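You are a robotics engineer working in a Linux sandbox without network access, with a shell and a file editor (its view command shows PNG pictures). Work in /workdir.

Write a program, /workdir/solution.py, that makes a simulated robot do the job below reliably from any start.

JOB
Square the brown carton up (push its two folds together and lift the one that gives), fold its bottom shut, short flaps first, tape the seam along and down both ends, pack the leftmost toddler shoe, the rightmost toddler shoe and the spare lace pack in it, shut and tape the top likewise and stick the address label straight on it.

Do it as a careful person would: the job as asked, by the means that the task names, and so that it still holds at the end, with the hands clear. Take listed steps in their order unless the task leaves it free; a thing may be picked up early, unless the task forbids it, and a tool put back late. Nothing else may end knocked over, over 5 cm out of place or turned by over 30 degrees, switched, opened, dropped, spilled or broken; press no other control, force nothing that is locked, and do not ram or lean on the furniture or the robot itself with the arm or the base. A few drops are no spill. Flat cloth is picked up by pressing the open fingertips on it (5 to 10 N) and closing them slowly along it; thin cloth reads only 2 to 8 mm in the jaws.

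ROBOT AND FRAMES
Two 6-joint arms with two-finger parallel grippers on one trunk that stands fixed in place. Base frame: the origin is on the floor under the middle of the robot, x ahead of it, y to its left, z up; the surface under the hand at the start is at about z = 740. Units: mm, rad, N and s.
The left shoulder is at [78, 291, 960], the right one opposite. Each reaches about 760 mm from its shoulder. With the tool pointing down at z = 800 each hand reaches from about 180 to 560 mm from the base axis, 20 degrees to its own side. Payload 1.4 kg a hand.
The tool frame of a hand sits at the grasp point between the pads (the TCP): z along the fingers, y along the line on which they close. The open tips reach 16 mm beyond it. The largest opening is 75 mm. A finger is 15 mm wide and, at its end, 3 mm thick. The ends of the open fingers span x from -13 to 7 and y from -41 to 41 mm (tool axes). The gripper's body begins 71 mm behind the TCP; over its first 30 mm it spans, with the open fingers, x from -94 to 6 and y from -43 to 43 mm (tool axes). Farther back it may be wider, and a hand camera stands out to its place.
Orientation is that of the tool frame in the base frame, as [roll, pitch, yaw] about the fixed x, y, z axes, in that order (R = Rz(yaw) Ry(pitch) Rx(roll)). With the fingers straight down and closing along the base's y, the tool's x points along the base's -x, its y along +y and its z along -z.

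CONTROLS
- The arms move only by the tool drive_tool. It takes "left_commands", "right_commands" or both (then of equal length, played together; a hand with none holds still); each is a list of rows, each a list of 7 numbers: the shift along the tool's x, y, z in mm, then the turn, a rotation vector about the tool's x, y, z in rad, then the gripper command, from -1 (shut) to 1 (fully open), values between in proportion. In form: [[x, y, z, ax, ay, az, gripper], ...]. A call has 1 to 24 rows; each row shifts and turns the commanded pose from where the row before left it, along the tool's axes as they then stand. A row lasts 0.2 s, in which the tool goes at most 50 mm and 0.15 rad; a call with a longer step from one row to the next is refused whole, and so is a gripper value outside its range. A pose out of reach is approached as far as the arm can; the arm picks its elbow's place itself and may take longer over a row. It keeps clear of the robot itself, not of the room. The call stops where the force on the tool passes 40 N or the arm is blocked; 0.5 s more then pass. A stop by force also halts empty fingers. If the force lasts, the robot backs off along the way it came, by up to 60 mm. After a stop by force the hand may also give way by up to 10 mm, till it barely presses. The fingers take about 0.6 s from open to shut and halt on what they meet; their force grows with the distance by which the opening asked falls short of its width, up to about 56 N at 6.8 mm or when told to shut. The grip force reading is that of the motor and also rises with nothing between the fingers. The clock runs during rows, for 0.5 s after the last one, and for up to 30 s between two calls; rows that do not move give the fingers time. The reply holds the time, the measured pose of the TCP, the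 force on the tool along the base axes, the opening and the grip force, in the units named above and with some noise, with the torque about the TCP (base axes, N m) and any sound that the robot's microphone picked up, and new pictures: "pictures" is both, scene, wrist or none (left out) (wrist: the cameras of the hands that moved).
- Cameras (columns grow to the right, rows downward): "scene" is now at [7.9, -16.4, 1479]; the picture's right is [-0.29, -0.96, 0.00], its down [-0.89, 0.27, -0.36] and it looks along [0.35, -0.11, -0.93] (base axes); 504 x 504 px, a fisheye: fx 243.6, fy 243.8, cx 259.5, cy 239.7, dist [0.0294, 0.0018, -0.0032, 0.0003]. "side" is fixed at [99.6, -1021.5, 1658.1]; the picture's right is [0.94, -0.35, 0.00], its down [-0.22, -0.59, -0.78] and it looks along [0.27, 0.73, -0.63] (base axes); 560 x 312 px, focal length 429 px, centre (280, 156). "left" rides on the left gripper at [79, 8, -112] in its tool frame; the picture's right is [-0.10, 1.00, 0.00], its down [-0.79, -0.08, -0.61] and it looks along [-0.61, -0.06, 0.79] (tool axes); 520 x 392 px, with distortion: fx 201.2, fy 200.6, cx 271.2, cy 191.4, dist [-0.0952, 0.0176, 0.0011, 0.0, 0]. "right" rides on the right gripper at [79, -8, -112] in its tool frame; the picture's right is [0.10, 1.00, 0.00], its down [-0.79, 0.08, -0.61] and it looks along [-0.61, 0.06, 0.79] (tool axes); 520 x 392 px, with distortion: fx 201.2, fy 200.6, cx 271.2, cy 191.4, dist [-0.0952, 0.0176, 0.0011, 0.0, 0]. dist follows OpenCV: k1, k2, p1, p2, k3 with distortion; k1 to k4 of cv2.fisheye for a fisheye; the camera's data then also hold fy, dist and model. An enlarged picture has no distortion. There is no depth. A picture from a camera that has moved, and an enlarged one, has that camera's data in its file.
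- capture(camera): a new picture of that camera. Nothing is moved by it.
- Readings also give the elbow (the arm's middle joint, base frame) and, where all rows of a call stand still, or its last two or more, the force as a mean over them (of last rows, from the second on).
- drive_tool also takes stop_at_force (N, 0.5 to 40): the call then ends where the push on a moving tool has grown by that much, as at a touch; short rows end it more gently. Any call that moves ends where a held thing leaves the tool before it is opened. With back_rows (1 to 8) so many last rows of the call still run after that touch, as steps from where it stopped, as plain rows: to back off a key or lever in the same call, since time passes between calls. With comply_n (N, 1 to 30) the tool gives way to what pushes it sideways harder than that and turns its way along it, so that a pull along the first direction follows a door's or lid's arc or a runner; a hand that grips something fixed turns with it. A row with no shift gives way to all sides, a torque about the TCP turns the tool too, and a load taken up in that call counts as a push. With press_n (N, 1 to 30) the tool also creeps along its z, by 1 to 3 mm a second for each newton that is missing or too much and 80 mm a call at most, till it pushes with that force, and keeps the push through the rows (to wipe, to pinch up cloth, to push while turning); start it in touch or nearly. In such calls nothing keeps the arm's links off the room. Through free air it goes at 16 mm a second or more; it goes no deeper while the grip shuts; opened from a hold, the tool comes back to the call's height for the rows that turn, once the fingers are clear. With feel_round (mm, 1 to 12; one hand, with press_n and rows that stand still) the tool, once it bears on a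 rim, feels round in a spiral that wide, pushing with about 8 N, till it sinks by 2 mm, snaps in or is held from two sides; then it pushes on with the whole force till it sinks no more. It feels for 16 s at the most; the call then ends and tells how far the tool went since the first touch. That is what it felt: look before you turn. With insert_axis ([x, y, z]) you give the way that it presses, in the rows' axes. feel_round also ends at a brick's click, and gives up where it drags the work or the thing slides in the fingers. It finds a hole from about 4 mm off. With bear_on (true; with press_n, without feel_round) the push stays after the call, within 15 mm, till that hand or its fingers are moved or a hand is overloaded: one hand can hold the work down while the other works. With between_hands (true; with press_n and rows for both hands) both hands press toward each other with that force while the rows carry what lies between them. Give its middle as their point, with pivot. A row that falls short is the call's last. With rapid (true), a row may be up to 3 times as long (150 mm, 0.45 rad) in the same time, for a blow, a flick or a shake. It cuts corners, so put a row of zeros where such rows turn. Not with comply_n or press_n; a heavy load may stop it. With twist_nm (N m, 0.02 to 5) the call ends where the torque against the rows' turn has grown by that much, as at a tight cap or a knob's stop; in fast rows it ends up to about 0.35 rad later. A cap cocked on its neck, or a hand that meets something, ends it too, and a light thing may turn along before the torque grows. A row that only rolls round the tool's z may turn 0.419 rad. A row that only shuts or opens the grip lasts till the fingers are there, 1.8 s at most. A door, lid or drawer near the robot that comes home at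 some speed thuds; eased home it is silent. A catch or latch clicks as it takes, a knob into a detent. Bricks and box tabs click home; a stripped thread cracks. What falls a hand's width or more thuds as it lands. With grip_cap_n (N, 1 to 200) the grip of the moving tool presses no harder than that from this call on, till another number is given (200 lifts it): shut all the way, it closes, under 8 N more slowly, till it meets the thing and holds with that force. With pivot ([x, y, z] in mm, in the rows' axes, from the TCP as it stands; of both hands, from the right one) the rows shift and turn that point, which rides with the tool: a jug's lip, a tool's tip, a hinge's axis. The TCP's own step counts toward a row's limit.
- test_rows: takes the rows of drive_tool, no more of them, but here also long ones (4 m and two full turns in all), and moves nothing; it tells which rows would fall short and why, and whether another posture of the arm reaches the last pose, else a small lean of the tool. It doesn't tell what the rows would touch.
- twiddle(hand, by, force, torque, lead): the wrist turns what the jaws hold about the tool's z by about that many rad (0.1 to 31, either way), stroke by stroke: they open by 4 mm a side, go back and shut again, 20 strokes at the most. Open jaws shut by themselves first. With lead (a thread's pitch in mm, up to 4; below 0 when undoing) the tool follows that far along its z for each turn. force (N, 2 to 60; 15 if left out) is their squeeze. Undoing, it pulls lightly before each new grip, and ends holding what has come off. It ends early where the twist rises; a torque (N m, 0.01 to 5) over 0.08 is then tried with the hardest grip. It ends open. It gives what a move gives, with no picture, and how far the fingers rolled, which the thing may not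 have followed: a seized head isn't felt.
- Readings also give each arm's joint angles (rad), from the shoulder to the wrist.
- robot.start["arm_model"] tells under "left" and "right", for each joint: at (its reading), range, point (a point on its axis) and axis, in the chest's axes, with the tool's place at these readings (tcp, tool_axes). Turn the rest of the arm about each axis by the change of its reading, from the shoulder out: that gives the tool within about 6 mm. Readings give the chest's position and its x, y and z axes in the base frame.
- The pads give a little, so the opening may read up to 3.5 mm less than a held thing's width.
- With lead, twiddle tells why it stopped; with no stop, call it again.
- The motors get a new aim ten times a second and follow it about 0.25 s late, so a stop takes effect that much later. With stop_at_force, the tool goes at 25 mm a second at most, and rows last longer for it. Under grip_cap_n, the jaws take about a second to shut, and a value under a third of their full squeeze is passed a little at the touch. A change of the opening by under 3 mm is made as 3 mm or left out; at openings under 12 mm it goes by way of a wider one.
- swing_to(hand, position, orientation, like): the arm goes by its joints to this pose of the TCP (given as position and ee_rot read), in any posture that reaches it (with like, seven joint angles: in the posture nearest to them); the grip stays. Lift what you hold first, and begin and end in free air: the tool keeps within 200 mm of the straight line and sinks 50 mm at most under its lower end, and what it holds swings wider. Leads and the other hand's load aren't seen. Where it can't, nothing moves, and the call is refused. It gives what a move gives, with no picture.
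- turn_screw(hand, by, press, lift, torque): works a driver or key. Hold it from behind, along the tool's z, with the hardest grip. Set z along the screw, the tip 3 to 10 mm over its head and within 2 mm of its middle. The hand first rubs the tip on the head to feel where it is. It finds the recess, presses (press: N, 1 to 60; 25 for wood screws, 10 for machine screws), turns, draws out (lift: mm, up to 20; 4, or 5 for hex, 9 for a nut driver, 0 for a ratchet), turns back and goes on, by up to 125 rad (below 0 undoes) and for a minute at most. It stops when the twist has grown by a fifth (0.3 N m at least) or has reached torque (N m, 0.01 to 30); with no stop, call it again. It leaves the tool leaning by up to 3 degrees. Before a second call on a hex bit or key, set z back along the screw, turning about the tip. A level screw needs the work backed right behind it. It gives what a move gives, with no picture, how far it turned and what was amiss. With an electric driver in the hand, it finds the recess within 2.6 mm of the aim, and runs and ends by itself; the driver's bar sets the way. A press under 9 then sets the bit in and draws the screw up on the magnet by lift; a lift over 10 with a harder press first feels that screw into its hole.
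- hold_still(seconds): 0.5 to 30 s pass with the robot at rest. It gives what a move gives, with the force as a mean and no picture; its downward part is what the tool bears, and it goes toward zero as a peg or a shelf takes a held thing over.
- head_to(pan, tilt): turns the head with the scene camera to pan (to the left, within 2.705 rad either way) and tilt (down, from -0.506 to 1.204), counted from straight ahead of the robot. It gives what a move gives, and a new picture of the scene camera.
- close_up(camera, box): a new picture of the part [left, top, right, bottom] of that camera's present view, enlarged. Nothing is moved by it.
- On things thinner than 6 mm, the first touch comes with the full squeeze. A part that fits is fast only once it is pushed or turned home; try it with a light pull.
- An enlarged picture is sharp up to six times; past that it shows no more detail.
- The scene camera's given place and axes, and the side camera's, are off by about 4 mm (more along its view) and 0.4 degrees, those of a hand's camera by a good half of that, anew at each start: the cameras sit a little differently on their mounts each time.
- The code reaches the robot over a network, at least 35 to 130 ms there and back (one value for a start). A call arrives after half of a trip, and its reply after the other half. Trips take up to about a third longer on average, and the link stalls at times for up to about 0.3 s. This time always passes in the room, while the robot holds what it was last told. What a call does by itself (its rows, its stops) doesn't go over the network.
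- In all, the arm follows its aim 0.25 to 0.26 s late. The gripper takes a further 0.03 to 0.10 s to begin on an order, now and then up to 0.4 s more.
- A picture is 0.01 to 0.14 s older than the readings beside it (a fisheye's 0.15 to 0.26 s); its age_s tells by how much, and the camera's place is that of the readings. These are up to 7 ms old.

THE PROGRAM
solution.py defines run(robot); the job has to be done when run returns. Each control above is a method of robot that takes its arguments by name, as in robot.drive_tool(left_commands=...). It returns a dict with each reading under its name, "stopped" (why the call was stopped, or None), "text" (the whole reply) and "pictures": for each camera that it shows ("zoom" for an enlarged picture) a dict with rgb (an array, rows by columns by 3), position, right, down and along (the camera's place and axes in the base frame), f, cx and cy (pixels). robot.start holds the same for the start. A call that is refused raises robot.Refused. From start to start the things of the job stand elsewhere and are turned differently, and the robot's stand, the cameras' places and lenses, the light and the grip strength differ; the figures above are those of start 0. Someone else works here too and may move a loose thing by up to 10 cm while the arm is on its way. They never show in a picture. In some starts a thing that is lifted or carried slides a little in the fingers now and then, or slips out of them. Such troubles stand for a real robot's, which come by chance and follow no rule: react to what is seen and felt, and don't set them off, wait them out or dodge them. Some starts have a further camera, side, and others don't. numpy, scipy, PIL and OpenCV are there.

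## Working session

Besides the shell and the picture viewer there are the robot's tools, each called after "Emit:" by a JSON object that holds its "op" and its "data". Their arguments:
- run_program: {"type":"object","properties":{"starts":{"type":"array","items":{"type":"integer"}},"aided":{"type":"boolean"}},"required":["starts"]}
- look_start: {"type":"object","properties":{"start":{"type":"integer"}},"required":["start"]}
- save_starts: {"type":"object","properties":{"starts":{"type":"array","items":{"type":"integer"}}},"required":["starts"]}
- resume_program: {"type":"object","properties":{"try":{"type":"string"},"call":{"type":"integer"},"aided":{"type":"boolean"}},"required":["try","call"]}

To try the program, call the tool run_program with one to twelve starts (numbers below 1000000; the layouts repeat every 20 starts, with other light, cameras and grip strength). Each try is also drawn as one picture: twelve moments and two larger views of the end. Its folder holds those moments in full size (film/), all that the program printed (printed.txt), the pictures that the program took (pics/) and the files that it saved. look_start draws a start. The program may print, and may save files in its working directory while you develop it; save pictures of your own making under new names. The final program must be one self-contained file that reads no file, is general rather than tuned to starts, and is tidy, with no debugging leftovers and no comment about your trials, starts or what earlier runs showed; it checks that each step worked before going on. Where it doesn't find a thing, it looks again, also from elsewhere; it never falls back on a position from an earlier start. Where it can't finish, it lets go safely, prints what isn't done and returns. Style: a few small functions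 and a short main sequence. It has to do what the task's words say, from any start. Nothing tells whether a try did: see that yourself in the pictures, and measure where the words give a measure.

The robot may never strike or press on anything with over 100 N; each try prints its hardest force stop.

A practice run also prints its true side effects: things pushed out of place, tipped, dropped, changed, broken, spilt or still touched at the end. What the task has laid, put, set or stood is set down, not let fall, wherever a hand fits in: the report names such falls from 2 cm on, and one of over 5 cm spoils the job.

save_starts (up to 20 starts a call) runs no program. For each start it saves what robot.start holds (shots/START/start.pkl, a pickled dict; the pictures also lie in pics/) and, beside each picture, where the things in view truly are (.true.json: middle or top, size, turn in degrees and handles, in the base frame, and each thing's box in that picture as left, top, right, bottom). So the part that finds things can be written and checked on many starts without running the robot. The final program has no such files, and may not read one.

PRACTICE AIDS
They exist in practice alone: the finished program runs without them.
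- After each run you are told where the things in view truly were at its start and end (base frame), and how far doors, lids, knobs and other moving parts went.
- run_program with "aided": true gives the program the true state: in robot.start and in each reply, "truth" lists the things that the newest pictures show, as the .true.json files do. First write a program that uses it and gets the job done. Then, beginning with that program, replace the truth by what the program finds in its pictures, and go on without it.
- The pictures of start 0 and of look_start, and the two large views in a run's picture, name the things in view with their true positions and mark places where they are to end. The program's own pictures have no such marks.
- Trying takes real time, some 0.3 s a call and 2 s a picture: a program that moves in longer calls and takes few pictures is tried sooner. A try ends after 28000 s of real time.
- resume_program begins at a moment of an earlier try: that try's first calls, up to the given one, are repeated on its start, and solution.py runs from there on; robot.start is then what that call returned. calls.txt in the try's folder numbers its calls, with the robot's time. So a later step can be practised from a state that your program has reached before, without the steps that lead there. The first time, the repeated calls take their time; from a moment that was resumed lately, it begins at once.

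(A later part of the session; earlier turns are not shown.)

```bash
cd /workdir; ls; wc -l sol/*.py dev/*.py; cat sol/a_base.py
```

```text
dev
looks
pics
runs
shots
sol
solution.py
start0
tools
v
   352 sol/a_base.py
   349 sol/b_see.py
   160 sol/c_flat.py
   311 sol/d_box.py
   181 sol/e_tape.py
    48 sol/f_pack.py
    85 sol/g_label.py
    25 sol/h_run.py
    23 dev/calplan.py
    45 dev/calplan2.py
    34 dev/cam.py
    33 dev/col.py
     9 dev/d0.py
    11 dev/exp043.py
    29 dev/exp067.py
    29 dev/exp072.py
    22 dev/fitcol.py
    74 dev/full.py
    50 dev/gun.py
   116 dev/harness.py
   204 dev/job.py
    47 dev/kin.py
    60 dev/mock.py
    20 dev/plan2.py
    16 dev/plan3.py
    20 dev/plan4.py
    22 dev/plan5.py
    35 dev/plan_flaps.py
    27 dev/plan_tape.py
   122 dev/rig.py
    23 dev/styles.py
  2582 total
"""Set up, tape, pack, shut and label a carton with two arms. Units: mm, N, degrees (joints in rad)."""
import re
from collections import namedtuple

import cv2
import numpy as np
from scipy.optimize import least_squares, minimize
from scipy.spatial.transform import Rotation

TABLE = 740.0
X, Y, Z = np.eye(3)
NIL = np.zeros(3)
TIP = np.array([-3.0, 0.0, 13.0])    # middle of the shut fingertips, tool axes

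# The tool's point `at` is to be at `point` and push with `push` there; jaw is the opening (None: as it is).
Goal = namedtuple("Goal", "point turn jaw push at", defaults=(None, NIL, TIP))


class Trouble(Exception):
    """A step did not work."""


# ---------------------------------------------------------------- geometry

def vec(*values):
    return np.array(values, float)


def unit(v):
    return v / np.linalg.norm(v)


def sin(deg):
    return np.sin(np.radians(deg))


def cos(deg):
    return np.cos(np.radians(deg))


def heading(deg):
    return vec(cos(deg), sin(deg), 0)


def bearing(v):
    return np.degrees(np.arctan2(v[1], v[0]))


def wrap(deg, period=360):
    return (deg + period / 2) % period - period / 2


def spin(axis, deg):
    """Matrix of a turn about a unit axis."""
    k = np.array([[0, -axis[2], axis[1]], [axis[2], 0, -axis[0]], [-axis[1], axis[0], 0]])
    return np.eye(3) + sin(deg) * k + (1 - cos(deg)) * k @ k


def turn_between(one, other):
    return Rotation.from_matrix(one.T @ other).as_rotvec()


def tool(fingers, camera):
    """Tool axes from the way that the fingers point and the side that the camera is on."""
    z = unit(fingers)
    x = unit(camera - z * (camera @ z))
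    return np.c_[x, np.cross(z, x), z]


def slant(toward, deg):
    """Straight down, swung by deg toward a level direction."""
    return toward * sin(deg) - Z * cos(deg)


class Frame:
    """An upright frame: its origin and the heading of its x axis."""

    def __init__(self, x, y, z, deg):
        self.origin, self.deg, self.turn = vec(x, y, z), deg, spin(Z, deg)

    def at(self, points):
        return self.origin + np.asarray(points) @ self.turn.T

    def local(self, points):
        return (points - self.origin) @ self.turn

    def moved(self, *by):
        return Frame(*self.at(by), self.deg)

    def toward(self, other, part):
        return Frame(*self.origin + (other.origin - self.origin) * part, self.deg + (other.deg - self.deg) * part)

    def apart(self, other):
        """About how far the corners of a carton go from one frame to the other."""
        return np.hypot(*(other.origin - self.origin)[:2]) + 2.5 * abs(other.deg - self.deg)

    def goal(self, point, turn, jaw=None, push=NIL, at=TIP):
        return Goal(self.at(point), self.turn @ turn, jaw, self.turn @ push, at)


def grid(*axes):
    return np.stack(np.meshgrid(*axes, indexing="ij"), -1).reshape(-1, len(axes)).astype(float)


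def patch(x0, x1, y0, y1, z=0):
    """Points all over a level rectangle."""
    return grid(np.linspace(x0, x1, 2 + int(x1 - x0) // 25), np.linspace(y0, y1, 2 + int(y1 - y0) // 25), [z])


# ---------------------------------------------------------------- arms

SIDE = {"left": 1, "right": -1}
SHOULDER = {"left": vec(60, 300, 960), "right": vec(60, -300, 960)}
UPPER_ARM, FOREARM, FOREARM_BEND, WRIST = 264.0, np.hypot(245, 60), np.arctan2(60, 245), 74.0
WRIST_TO_TCP = vec(44, 0, 166.3)
HAND_CORNERS = np.r_[[vec(79, 0, -114)], grid([-90, 2], [-39, 39], [-86])]     # the camera and the gripper's body
PLATE_CORNER = vec(165, 430, 860)
HANGING = np.diag([-1.0, 1.0, -1.0])
LOW = vec(-2.58, -1.53, 0.40, -1.53, 0.04, -2.05)
HIGH = vec(3.01, 2.05, 3.05, 1.53, 3.10, 2.05)
STIFFNESS = vec(80, 80, 80, 10, 10, 10)               # N m / rad
FRICTION = vec(5, 10, 9, 7, 7, 6) / 1000              # how far a moving joint trails its command


def forward(hand, q):
    """TCP, tool axes, and a point and the direction of each joint's axis."""
    k, d = SIDE[hand], np.degrees(q)
    swivel = spin(Z, -k * d[0])
    shoulder = SHOULDER[hand] + swivel @ (20 * X)
    elbow = shoulder + swivel @ spin(Y, d[1]) @ (UPPER_ARM * Z)
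    knuckle = elbow + swivel @ spin(Y, d[1] + d[2] - 90) @ vec(245, 0, 60)
    pitched = swivel @ spin(Y, d[1] + d[2] + d[3] - 180)
    wrist = knuckle - pitched @ (WRIST * Z)
    yawed = pitched @ spin(X, k * (d[4] - 90))
    turn = yawed @ spin(Z, k * d[5]) @ HANGING
    points = np.array([SHOULDER[hand], shoulder, elbow, knuckle, wrist, wrist])
    axes = np.array([-k * Z, swivel[:, 1], swivel[:, 1], swivel[:, 1], k * pitched[:, 0], k * yawed[:, 2]])
    return wrist + turn @ WRIST_TO_TCP, turn, points, axes


def inverse(hand, tcp, turn):
    """Joint angles for a pose, whatever their ranges; too far out, the elbow comes out straight."""
    k, wrist = SIDE[hand], tcp - turn @ WRIST_TO_TCP - SHOULDER[hand]
    swivel = bearing(wrist)
    m = spin(Z, -swivel) @ turn @ HANGING
    pitch = np.arctan2(m[0, 2], m[2, 2])
    out, up = np.hypot(*wrist[:2]) - 20 + WRIST * np.sin(pitch), wrist[2] + WRIST * np.cos(pitch)
    span = np.clip(np.hypot(out, up), 20, UPPER_ARM + FOREARM - 1e-3)
    lift = np.arctan2(out, up) - np.arccos((UPPER_ARM**2 + span**2 - FOREARM**2) / (2 * UPPER_ARM * span))
    elbow = np.pi + FOREARM_BEND - np.arccos((UPPER_ARM**2 + FOREARM**2 - span**2) / (2 * UPPER_ARM * FOREARM))
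    return vec(-k * np.radians(swivel), lift, elbow, wrap(pitch - lift - elbow + np.pi, 2 * np.pi),
               np.pi / 2 - k * np.arcsin(np.clip(m[1, 2], -1, 1)), k * np.arctan2(m[1, 0], m[1, 1]))


def overlaps(tcp, turn, points):
    """By how much an arm comes too near to the head's mast, and to the plate that it stands on."""
    links = np.r_[np.linspace(points[2], points[3], 5), points[4:5]]
    balls = np.r_[points[3:5], tcp + HAND_CORNERS @ turn.T]
    beyond = np.c_[balls[:, 0], abs(balls[:, 1]), balls[:, 2]] - PLATE_CORNER
    gaps = np.linalg.norm(beyond.clip(0), axis=1) + beyond.max(1).clip(None, 0) - [55, 52, 33, 17, 17, 17, 17]
    return vec(101 - np.hypot(links[:, 0] + 35, links[:, 1]).min(), -gaps.min()).clip(0)


def posture(hand, goal):
    """Joint angles for a goal; near a limit the tool leans about its point as little as needed."""
    q, low, high = inverse(hand, goal.point - goal.turn @ goal.at, goal.turn), LOW + 0.07, HIGH - 0.07
    if (q > low).all() and (q < high).all() and not overlaps(*forward(hand, q)[:3]).any():
        return q

    def miss(q):
        tcp, turn, points, _ = forward(hand, q)
        return np.r_[tcp + turn @ goal.at - goal.point, 15 * turn_between(goal.turn, turn), overlaps(tcp, turn, points) / 3]
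    fit = least_squares(miss, np.clip(q, low + 0.05, high - 0.05), bounds=(low, high), xtol=1e-5)
    if np.linalg.norm(fit.fun[:3]) > 8:
        raise Trouble(f"the {hand} hand can't reach {goal.point.round()}")
    return fit.x


def lean(hand, goal):
    """By how many degrees the tool has to lean to get to a goal."""
    try:
        return np.degrees(np.linalg.norm(turn_between(goal.turn, forward(hand, posture(hand, goal))[1])))
    except Trouble:
        return 180


def jacobian(hand, q, at):
    """Metres that the tool's point `at` moves for each rad of each joint."""
    tcp, turn, points, axes = forward(hand, q)
    return np.cross(axes, tcp + turn @ at - points).T / 1000


class Arm:
    """What one soft arm has been told, and what it takes to make it land or push where it should."""

    def __init__(self, hand, reading):
        self.hand = hand
        self.read(reading)
        self.jaw = np.clip(self.opening, 0, 75)
        self.load = (NIL, 0.0)        # where a held thing's weight acts (tool axes), and how much
        self.restart()

    def read(self, reply):
        self.tcp = vec(*reply[self.hand + "_position"])
        self.turn = Rotation.from_euler("xyz", reply[self.hand + "_ee_rot"]).as_matrix()
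        self.opening, self.joints = reply[self.hand + "_grip_width"], reply[self.hand + "_joint angles"]

    def restart(self):
        self.goal = Goal(self.place(), self.turn)
        self.wish = self.told = inverse(self.hand, self.tcp, self.turn)
        self.rub, self.trim = np.zeros(6), NIL

    def place(self, at=TIP):
        return self.tcp + self.turn @ at

    def miss(self):
        return self.goal.point - self.place(self.goal.at)

    def aim(self, goal):
        """Joint command for a goal: its posture, plus what the push, the load and the friction take."""
        q = posture(self.hand, goal)
        torque = jacobian(self.hand, q, goal.at).T @ (goal.push + self.trim)
        torque += jacobian(self.hand, q, self.load[0]).T @ (Z * self.load[1])
        wish = q + torque / STIFFNESS
        self.rub = np.clip(self.rub + (wish - self.wish) / 0.006, -1, 1)
        self.goal, self.wish, self.jaw = goal, wish, self.jaw if goal.jaw is None else goal.jaw
        return np.clip(wish + self.rub * FRICTION, LOW + 0.01, HIGH - 0.01)

    def line_to(self, goal, count):
        """Goals on the straight way to a goal, turned as the joints would have it."""
        start, end = posture(self.hand, self.goal), posture(self.hand, goal)
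        tcp, turn = forward(self.hand, start)[:2]
        return [goal._replace(point=point, turn=forward(self.hand, q)[1]) for point, q in
                zip(np.linspace(tcp + turn @ goal.at, goal.point, count + 1), np.linspace(start, end, count + 1))][1:-1] + [goal]

    def rows_to(self, q, count):
        poses = [forward(self.hand, self.told + (q - self.told) * i / count)[:2] for i in range(count + 1)]
        return [[*(r0.T @ (p1 - p0)), *turn_between(r0, r1), self.jaw / 37.5 - 1]
                for (p0, r0), (p1, r1) in zip(poses, poses[1:])]

    def strain(self):
        """The force that the arm spends on top of the goal's push, by how far it is off."""
        j = jacobian(self.hand, inverse(self.hand, self.tcp, self.turn), self.goal.at)
        return self.trim + np.linalg.solve(j / STIFFNESS @ j.T, self.miss() / 1000)

    def learn(self, most):
        trim = 0.25 * self.trim + 0.75 * self.strain()
        self.trim = trim * min(1, most / (np.linalg.norm(trim) + 1e-9))


class Arms:
    def __init__(self, robot):
        self.robot = robot
        self.left, self.right = Arm("left", robot.start), Arm("right", robot.start)
        self.heard, self.astray = "", set()

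    def __getitem__(self, hand):
        return getattr(self, hand)

    def call(self, name, **arguments):
        try:
            reply = getattr(self.robot, name)(**arguments)
        except self.robot.Refused as refusal:
            raise Trouble(f"{name} was refused: {refusal}")
        if "left_position" in reply:
            self.left.read(reply)
            self.right.read(reply)
        return reply

    def drive(self, rows, **options):
        self.heard = ""
        for first in range(0, len(next(iter(rows.values()))), 24):
            commands = {f"{hand}_commands": np.array(r[first:first + 24]).tolist() for hand, r in rows.items()}
            reply = self.call("drive_tool", pictures="none", **commands, **options)
            self.heard += reply["text"].partition("heard:")[2]
            short = [float(mm) for mm in re.findall(r"short by ([\d.]+) mm", reply["text"])]
            if reply["stopped"] or short:
                self.astray |= rows.keys()
            if reply["stopped"] or sum(short) > 12:
                for hand in rows:
                    self[hand].restart()
                raise Trouble(reply["stopped"] or "an arm fell short")

    def regain(self):
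        """Rows count from the last command, so an arm that fell short of one is given it anew."""
        while self.astray:
            arm = self[self.astray.pop()]
            tcp, turn = forward(arm.hand, arm.told)[:2]
            self.call("swing_to", hand=arm.hand, position=tcp.tolist(), like=list(arm.joints),
                      orientation=Rotation.from_matrix(turn).as_euler("xyz").tolist())

    def move(self, *steps, speed=30, wait=0, trim=0):
        """Go through steps, each {hand: Goal}, at speed mm a row. With trim, what was missed at the end
        is made up for in the following moves, by so many newtons at most."""
        hands = [hand for hand in SIDE if any(hand in step for step in steps)]
        rows = {hand: [] for hand in hands}
        for hand in hands if not trim else ():
            self[hand].trim = NIL
        for step in steps:
            aims = {h: self[h].aim(step[h]) if h in step else self[h].told for h in hands}
            count = 1
            while True:
                part = np.array([self[h].rows_to(aims[h], count) for h in hands])
                over = max(np.linalg.norm(part[..., :3], axis=2).max() / speed,
                           np.linalg.norm(part[..., 3:6], axis=2).max() / min(0.145, 0.03 + speed / 250))
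                if over <= 1:
                    break
                count = max(count + 1, int(count * over))
            for hand, more in zip(hands, part):
                rows[hand] += more.tolist()
                self[hand].told = aims[hand]
        for hand in hands:
            rows[hand] += [[0] * 6 + rows[hand][-1][6:]] * wait
        self.drive(rows)
        for hand in hands if trim else ():
            self[hand].learn(trim)

    def travel(self, step, speed=45):
        """Go a long way in free air."""
        lines = {hand: self[hand].line_to(goal, 7) for hand, goal in step.items()}
        self.move(*[dict(zip(lines, goals)) for goals in zip(*lines.values())], speed=speed)

    def settle(self, step, speed=20, within=2.5):
        """Go to a step in free air and correct the landing."""
        for hand in step:
            self[hand].trim = NIL
        for _ in range(3):
            self.move(step, speed=speed, trim=4)
            if all(np.linalg.norm(self[hand].miss()) < within for hand in step):
                break

    def bear(self, hand, push):
        """Push on what the hand touches with this force, wherever it turns out to be."""
        arm, start, way = self[hand], self[hand].goal.point, unit(push)
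        self.move({hand: arm.goal._replace(push=push)}, speed=6)
        for _ in range(2):
            sunk = (arm.place(arm.goal.at) - start) @ way
            if abs(sunk) > 22:
                raise Trouble(f"the {hand} hand doesn't bear where it should")
            self.move({hand: arm.goal._replace(point=start + way * sunk)}, speed=6, trim=3)
        print("   bear %s %.0f" % (hand, sunk), arm.miss())

    def shift(self, speed=20, **by):
        """Shift hands from their last goals, and stop pushing."""
        self.move({h: self[h].goal._replace(point=self[h].goal.point + d, push=NIL) for h, d in by.items()},
                  speed=speed)

    def grip(self, hand, jaw, most=200):
        """Open or shut the jaws where the hand is, and tell the opening."""
        self[hand].jaw = jaw
        self.drive({hand: [[0] * 6 + [jaw / 37.5 - 1]] * 3}, grip_cap_n=most)
        return self[hand].opening
```

```bash
cd /workdir; cat sol/b_see.py
```

```text
# ---------------------------------------------------------------- shapes
# A shape is a list of convex parts, each given by its points.

ON_SIDE, ON_FLAPS, ON_END, ON_BOTTOM = TABLE + vec(88, 136, 124, 54.5)      # heights of the middle of the carton
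TOP = 54.5


def block(x0, x1, y0, y1, z0, z1):
    return grid([x0, x1], [y0, y1], [z0, z1])


def drum(x, y, radius, *heights):
    return np.array([vec(x, y, z) + radius * heading(deg) for z in heights for deg in range(0, 360, 20)])


def on_flap(side, deg, out, along=0, off=0):
    """A point on an upper flap that is folded in by deg, and the flap's outward normal."""
    short = abs(side[0])
    hinge = side * (120 if short else 85) + Z * (46.6 if short else 51)
    normal = side * cos(deg) + Z * sin(deg)
    return hinge + (Z * cos(deg) - side * sin(deg)) * out + vec(-side[1], side[0], 0) * along + normal * off, normal


def carton_shape(height, shear, flaps):
    """The walls, and the left, right, back and front flaps. The x axis runs along the seam, toward the right hand."""
    parts = []
    for side, deg in zip((-X, X, Y, -Y), flaps):
        along = vec(122 * side[1], 87 * side[0], 0)
        hinge, tip = on_flap(side, 0, 0, 0, 3.5)[0], on_flap(side, deg, 86, 0, 3)[0]
        foot = hinge * [1, 1, 0] - Z * (TOP if height in (ON_END, ON_BOTTOM) else hinge[2] + 86)
        parts += [[hinge - along, hinge + along, end - along, end + along] for end in (foot, tip)]
    parts = np.array(parts) @ np.array([X, heading(90 - shear), Z])
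    return parts @ spin(X, -90 * (height == ON_SIDE)) @ spin(Y, 90 * (height == ON_END))


# ---------------------------------------------------------------- pictures

def above(values, limit, blur):
    """1 well above a limit, -1 well below it."""
    return np.clip((values - limit) / blur, -1, 1)


class Picture:
    """Colours are logarithms, counted from the table's, so that shadows and colour casts drop out."""

    def __init__(self, data):
        self.told = vec(*data["position"]), Rotation.from_matrix(np.c_[data["right"], data["down"], data["along"]])
        self.focus, self.centre = vec(data["f"], data.get("fy", data["f"])), vec(data["cx"], data["cy"]) - 0.5
        self.fisheye, self.dist = data.get("model") == "fisheye", data.get("dist", np.zeros(4))
        self.logs = 100 * np.log(cv2.GaussianBlur(data["rgb"].astype("float32"), (0, 0), 1) + 1.5)
        self.hidden = np.zeros(self.logs.shape[:2], bool)
        self.remount(np.zeros(6))

    def remount(self, error):
        eye, turn = self.told
        self.eye, self.axes = eye + turn.apply(error[:3]), (turn * Rotation.from_rotvec(error[3:])).as_matrix()

    def ride(self, hand, q, offsets):
        """Move a hand's camera from where the joint readings q put it to where it is with their offsets."""
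        (read, axes), (tcp, turn) = forward(hand, q)[:2], forward(hand, q + offsets)[:2]
        self.eye, self.axes = tcp + turn @ axes.T @ (self.told[0] - read), turn @ axes.T @ self.told[1].as_matrix()

    def hits(self, sights, heights):
        """Where rays, given in the camera's axes, come down to these heights."""
        rays = sights @ self.axes.T
        return self.eye + rays * (heights - self.eye[2]) / rays[:, 2:]

    def table_colour(self, area):
        logs = self.sample(self.logs, area).reshape(-1, 3)
        logs = logs[logs[:, 1] > np.percentile(logs[logs[:, 1] > 0, 1], 80) - 70]
        warm = logs[:, 0] - logs[:, 2]
        level = np.percentile(warm, 25)
        for _ in range(5):
            level = warm[abs(warm - level) < 4].mean()
        return logs[abs(warm - level) < 4].mean(0)

    def balance(self, table):
        red, green, blue = cv2.split(self.logs - table)
        self.warm, self.red, self.yellow, self.light = red - blue, red - green, green - blue, green

    def pixels(self, points):
        seen = (points - self.eye) @ self.axes
        off = np.linalg.norm(seen[..., :2], axis=-1, keepdims=True) + 1e-9
        r = np.arctan2(off, seen[..., 2:])
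        r = r if self.fisheye else np.tan(r.clip(0, 1.3))
        return seen[..., :2] / off * r * (1 + self.dist[0] * r**2 + self.dist[1] * r**4) * self.focus + self.centre

    def sample(self, layer, points):
        return cv2.remap(layer.astype("float32"), self.pixels(points).astype("float32"), None, cv2.INTER_LINEAR)

    def cover(self, shape):
        mask = np.zeros(self.hidden.shape, "uint8")
        for part in shape:
            cv2.fillConvexPoly(mask, cv2.convexHull((self.pixels(part) * 16).astype("int32")), 1, shift=4)
        return mask

    def judge(self, looks):
        """How much each pixel speaks for a thing; what the robot may hide doesn't speak against it."""
        evidence = looks(self)
        return np.where(self.hidden, evidence.clip(0), evidence).astype("float32")

    def fit(self, looks, shape, start, steps, trust=0):
        """Vary a shape's numbers till it covers what looks like the thing; tell them, and how well it does.
        A step away from the start has to gain more than `trust` pixels."""
        evidence, free = self.judge(looks), np.zeros(len(start))

        def loss(free):
            return trust * free @ free - np.vdot(evidence, self.cover(shape(*start + free * steps)))
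        for size in (1, -0.5, 0.2):
            simplex = np.r_[[free], free + size * np.eye(len(free))]
            free = minimize(loss, free, method="Nelder-Mead", options={"initial_simplex": simplex, "xatol": 0.03, "fatol": 50}).x
        mask = self.cover(shape(*start + free * steps))
        inside, rim = evidence[mask > 0], evidence[cv2.dilate(mask, np.ones((21, 21))) > mask]
        return start + free * steps, inside.clip(0).sum() / (abs(inside).sum() + rim.clip(0).sum() + 0.1 * mask.sum() + 1)


def like_carton(p):
    return np.minimum.reduce([above(p.warm, 32, 8), above(p.red, 13, 4), -above(p.warm, 92, 10).clip(0) + 1])


def like_shoe(p):
    busy = cv2.blur(np.minimum(abs(cv2.Laplacian(p.light, -1, ksize=3)), 20), (15, 15))
    return np.minimum.reduce([above(p.warm, 6, 3), -above(cv2.blur(p.warm, (15, 15)), 36, 6), above(busy, 5, 1)])


def like_pack(p):
    return np.minimum(-above(p.red, -22, 6), above(p.yellow, -15, 5))


def like_label(p):
    return np.minimum(above(p.light - cv2.erode(p.light, np.ones((61, 61))), 110, 20), -above(abs(p.warm - 8), 16, 4))


def like_paper(p):
    return -above(p.warm, 32, 8)


def like_red(p):
    return above(p.red - p.yellow, 35, 15)


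def like_tape(p):
    return np.minimum(above(p.yellow, 47, 8), above(p.red, 30, 6))


# A thing's frame is on the table under its middle, with x along it.
Kind = namedtuple("Kind", "name looks shape period")
FOLD = 205                                   # from the flat carton's middle to either fold
FLAT = Kind("flat carton", like_carton, [block(-FOLD, FOLD, -136, 136, 2, 11)], 180)
SHOE = Kind("shoe", like_shoe, [np.r_[drum(-50, 0, 21, 3, 20), drum(22, 0, 27, 3, 20), drum(52, 0, 19, 8, 25),
                                      drum(-55, 0, 13, 56), drum(-5, 0, 12, 60)]], 180)
PACK = Kind("lace pack", like_pack, [block(-37.5, 37.5, -22.5, 22.5, 0, 28)], 180)
LABEL = Kind("label", like_label, [block(-57, 57, -38, 38, 75, 75)], 180)
STUCK = Kind("stuck label", like_paper, [block(-57, 57, -38, 38, 2 * TOP, 2 * TOP)], 180)
GUN = Kind("tape gun", like_red, [drum(35, 10, 37, 56), block(-153, -25, -28.5, -6.5, 14, 44)], 360)
FEEDER = block(-33, 87, -59, 59, 0, 75)
WHOLE_GUN = [drum(35, 10, 53, -25, 25), GUN.shape[1], block(80, 153, -60, -42, -25, 25)]

CELL = 4
MAP = grid(range(-160, 900, CELL), range(-800, 560, CELL), [TABLE]).reshape(265, 340, 3)


def cells(points):
    return ((points - MAP[0, 0])[..., 1::-1] / CELL).round().astype("int32")


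def search(picture, kind, allowed):
    """The place on the table where a thing stands out best from what is round it."""
    height = np.concatenate(kind.shape)[:, 2].mean()
    plan, found = picture.sample(picture.judge(kind.looks), MAP + Z * height), []
    half = int(abs(np.concatenate(kind.shape)[:, :2]).max() * 1.2) // CELL + 6
    for deg in range(0, kind.period, 10):
        mask = np.zeros((2 * half + 1,) * 2, "float32")
        for part in kind.shape:
            cv2.fillConvexPoly(mask, cv2.convexHull(cells(part @ spin(Z, -deg) + MAP[half, half])), 1)
        rim = cv2.dilate(mask, np.ones((9, 9))) - cv2.dilate(mask, np.ones((3, 3)))
        score = cv2.filter2D(plan, -1, mask / mask.sum() - 0.6 * rim / rim.sum()) - 9 * ~allowed
        found.append((score.max(), *MAP.reshape(-1, 3)[score.argmax(), :2], deg))
    return max(found)


def locate(picture, kind, near, within, count=1):
    """The frames of up to so many things of a kind."""
    allowed, found = np.linalg.norm((MAP - near)[..., :2], axis=2) < within, []
    for _ in range(count):
        score, x, y, deg = search(picture, kind, allowed)
        usual = -100 if kind is FLAT else bearing(vec(x, y, 0) - SHOULDER["left"])
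        (x, y, deg), match = picture.fit(kind.looks, lambda x, y, deg: [Frame(x, y, TABLE, deg).at(p) for p in kind.shape],
                                         vec(x, y, usual + wrap(deg - usual, kind.period)), vec(10, 10, 6))
        thing = Frame(x, y, TABLE, deg)
        shown = min(np.average(picture.judge(kind.looks) > 0, weights=picture.cover([thing.at(p)]) + 1e-9) for p in kind.shape)
        seen(kind.name, picture, thing, score, match * (shown > 0.33))
        if score * match > 0.38 and shown > 0.33:
            found.append(thing)
            allowed &= np.linalg.norm(found[-1].local(MAP)[..., :2] / [110, 45], axis=2) > 1
    return found


def fit_carton(picture, guess, flaps, turns=(0,)):
    """A frame for the carton, with its shear, its flaps' angles and how well it matches."""
    height = guess.origin[2]

    def shape(x, y, deg, shear=0, *angles):
        return Frame(x, y, height, deg).at(carton_shape(height, shear, angles or flaps))
    rough = [picture.fit(like_carton, shape, vec(*guess.origin[:2], guess.deg + turn), vec(30, 30, 12)) for turn in turns]
    start = vec(*max(rough, key=lambda fit: fit[1])[0], 0, *flaps)
    fit, match = picture.fit(like_carton, shape, start, vec(6, 6, 3, 5, 12, 12, 12, 12), trust=25)
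    box = Frame(*fit[:2], height, wrap(fit[2] + 60, 180) - 60)
    box.shear, box.flaps, box.match = fit[3], fit[4:], match
    seen("carton", picture, box, 1, match)
    return box


def mounting_error(picture):
    """How the head's camera truly sits, from the edges of the plate that the arms stand on."""
    front, side, top = PLATE_CORNER
    points = np.r_[grid([-75, front], range(-410, 411, 20), [top]), grid(range(-65, 156, 6), [-side, side], [top])]
    points = points[picture.sample(picture.hidden, points[None])[0] == 0]
    outward, offsets = np.where(abs(points[:, 1:2]) == side, Y, X), np.arange(-22, 22, 0.5)
    profiles = picture.sample(np.exp(picture.logs / 100), points[:, None] + outward[:, None] * offsets[:, None])
    contrast = np.linalg.norm(cv2.GaussianBlur(np.gradient(profiles, axis=1), (21, 1), 4), axis=2)
    sights = (points + outward * offsets[contrast.argmax(1), None] - picture.eye) @ picture.axes
    likely = vec(4, 4, 8, 0.007, 0.007, 0.007)

    def misfit(error):
        picture.remount(error * likely)
        return np.r_[((picture.hits(sights, top) - points) * outward).sum(1), 1.5 * error]
    return least_squares(misfit, np.zeros(6), loss="soft_l1").x * likely


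def flat_edges(picture, flat, within):
    """Points of the flat carton's rim, their outward ways, and the rays in which a picture shows them."""
    rim = np.r_[grid([-FOLD, FOLD], range(-120, 121, 15), [10]), grid(range(-190, 191, 20), [-136, 136], [11])]
    points, outward = flat.at(rim), np.trunc(rim / [FOLD, 136, 99]) @ flat.turn.T
    points[((picture.eye - points) * outward).sum(1) > 0, 2] = TABLE + 3
    offsets, step = np.arange(-within, within), np.repeat([[1, -1]], 9, axis=1) / 18
    profiles = picture.sample(picture.judge(like_carton) * ~picture.hidden, points[:, None] + outward[:, None] * offsets[:, None])
    contrast = cv2.filter2D(profiles, -1, step)
    sights = (points + outward * (offsets[contrast.argmax(1), None] - 0.5) - picture.eye) @ picture.axes
    return [values[contrast.max(1) > 0.75] for values in (points, outward, sights)]


def joint_offsets(hand, flat, views):
    """What the joint readings are off by, from (picture, readings) of the flat carton; and the part of its rim that fits."""
    likely, offsets = np.radians([1, 1, 1, 3, 3, 3]), np.zeros(6)

    def misfit(offsets):
        gaps = []
        for (picture, q), (points, outward, sights) in zip(views, edges):
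            picture.ride(hand, q, offsets)
            gaps += [*((picture.hits(sights, points[:, 2:]) - points) * outward).sum(1)]
        return np.r_[np.arcsinh(np.array(gaps) / 1.5), 1.5 * offsets / likely]
    for within in (75, 35, 20):
        edges = [flat_edges(picture, flat, within) for picture, _ in views]
        offsets = least_squares(misfit, offsets, x_scale=likely).x
    return offsets, np.mean(abs(misfit(offsets)) < 1.7)


class Eyes:
    def __init__(self, arms):
        self.arms = arms
        self.turn_head(0)
        self.table, self.error = self.head.table_colour(MAP[105:205, 90:240]), mounting_error(self.head)
        self.turn_head(-0.25)
        self.clear = self.box = self.flaps = None
        self.places = {}        # where the things of each kind were last seen

    def turn_head(self, pan):
        self.head = Picture(self.arms.call("head_to", pan=pan, tilt=1.15)["pictures"]["scene"])
        self.head.hidden = self.head.cover(self.robot_shape()[1:]) > 0

    def robot_shape(self):
        parts, girth = [block(-75, 170, -435, 435, 810, 860)], drum(0, 0, 50, -35, 35)
        for arm in (self.arms.left, self.arms.right):
            joints = forward(arm.hand, inverse(arm.hand, arm.tcp, arm.turn))[2]
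            chain = [joints[0] - 70 * Z, *joints[1:5], arm.place(-25 * Z), arm.place(HAND_CORNERS[0]), joints[4]]
            parts += [np.r_[one + girth, other + girth] for one, other in zip(chain, chain[1:])]
        return parts

    def look(self, point, half):
        u, v = self.head.pixels(point).clip(half, len(self.head.logs) - half).astype(int).tolist()
        reply = self.arms.call("close_up", camera="scene", box=[u - half, v - half, u + half, v + half])
        picture = Picture(reply["pictures"]["zoom"])
        picture.remount(self.error)
        picture.balance(self.table)
        picture.hidden = picture.cover(self.robot_shape()) > 0
        return picture

    def find(self, kind, near, within, count=1):
        """Things of a kind, as the head sees them."""
        return locate(self.look(near, int(min(45 + within / 5, 125))), kind, near, within, count)

    def peek(self, hand, near):
        picture = Picture(self.arms.call("capture", camera=hand)["pictures"][hand])
        picture.balance(picture.table_colour(near + patch(-150, 150, -150, 150)[None]))
        picture.hidden = picture.light < -90
        return picture

    def survey(self):
        """Map how far each place of the table is from the leaflet and the things."""
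        picture = self.look(vec(580, -330, TABLE), 120)
        paper = (abs(picture.warm - 13) < 9) & (picture.light > 0) & ~picture.hidden
        taken = (cv2.blur(picture.sample(paper, MAP), (9, 9)) > 0.42).astype("uint8")
        for kind, shape in ((SHOE, SHOE.shape), (PACK, PACK.shape), (LABEL, [FEEDER]), (GUN, WHOLE_GUN)):
            for part in (thing.at(part) for thing in self.places[kind.name] for part in shape):
                cv2.fillConvexPoly(taken, cv2.convexHull(cells(part)), 1)
        self.clear = CELL * (cv2.distanceTransform(1 - taken, cv2.DIST_L2, 5) - cv2.distanceTransform(taken, cv2.DIST_L2, 5))

    def room(self, points):
        columns, rows = cells(points).T
        return self.clear[rows, columns].min()

    def carton(self, flaps=None):
        """The squared carton's frame."""
        self.flaps = flaps or self.flaps
        for half, turns in ((95, [0]), (130, [-35, 0, 35])):
            box = fit_carton(self.look(self.box.origin + 30 * Z, half), self.box, self.flaps, turns)
            if box.match > 0.66:
                self.box = box
                return box
        raise Trouble("the carton isn't as it should be")

    def roller(self):
        """Where the roller of the gun in the right hand is."""
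        arm = self.arms.right

        def place(points, error):
            return arm.tcp + error[:3] + Rotation.from_rotvec(error[3:]).apply(in_hand(points)) @ arm.turn.T
        picture = self.look(arm.place(in_hand(NIL)), 80)
        picture.hidden &= picture.warm < 12
        error, match = picture.fit(lambda p: np.maximum(like_red(p), like_tape(p)), lambda *e: [place(p, e) for p in WHOLE_GUN],
                                   np.zeros(6), vec(5, 5, 5, 0.08, 0.08, 0.08), trust=100)
        seen("roller", picture, place(ROLLER, error), 1, match)
        if match < 0.45:
            raise Trouble("the tape gun isn't in the hand as it should be")
        return place(ROLLER, error)

    def tape_on(self, points):
        """The part of these points of the carton that has tape on it."""
        picture = self.look(self.box.at(points).mean(0), 65)
        tape = picture.sample(like_tape(picture), self.box.at(points)[None]) > 0
        print("   tape", "".join(".#"[int(t)] for t in tape[0, ::2]) if 0 < tape.mean() < 1 else tape.mean())
        return tape.mean()


def seen(*what):
    pass
```

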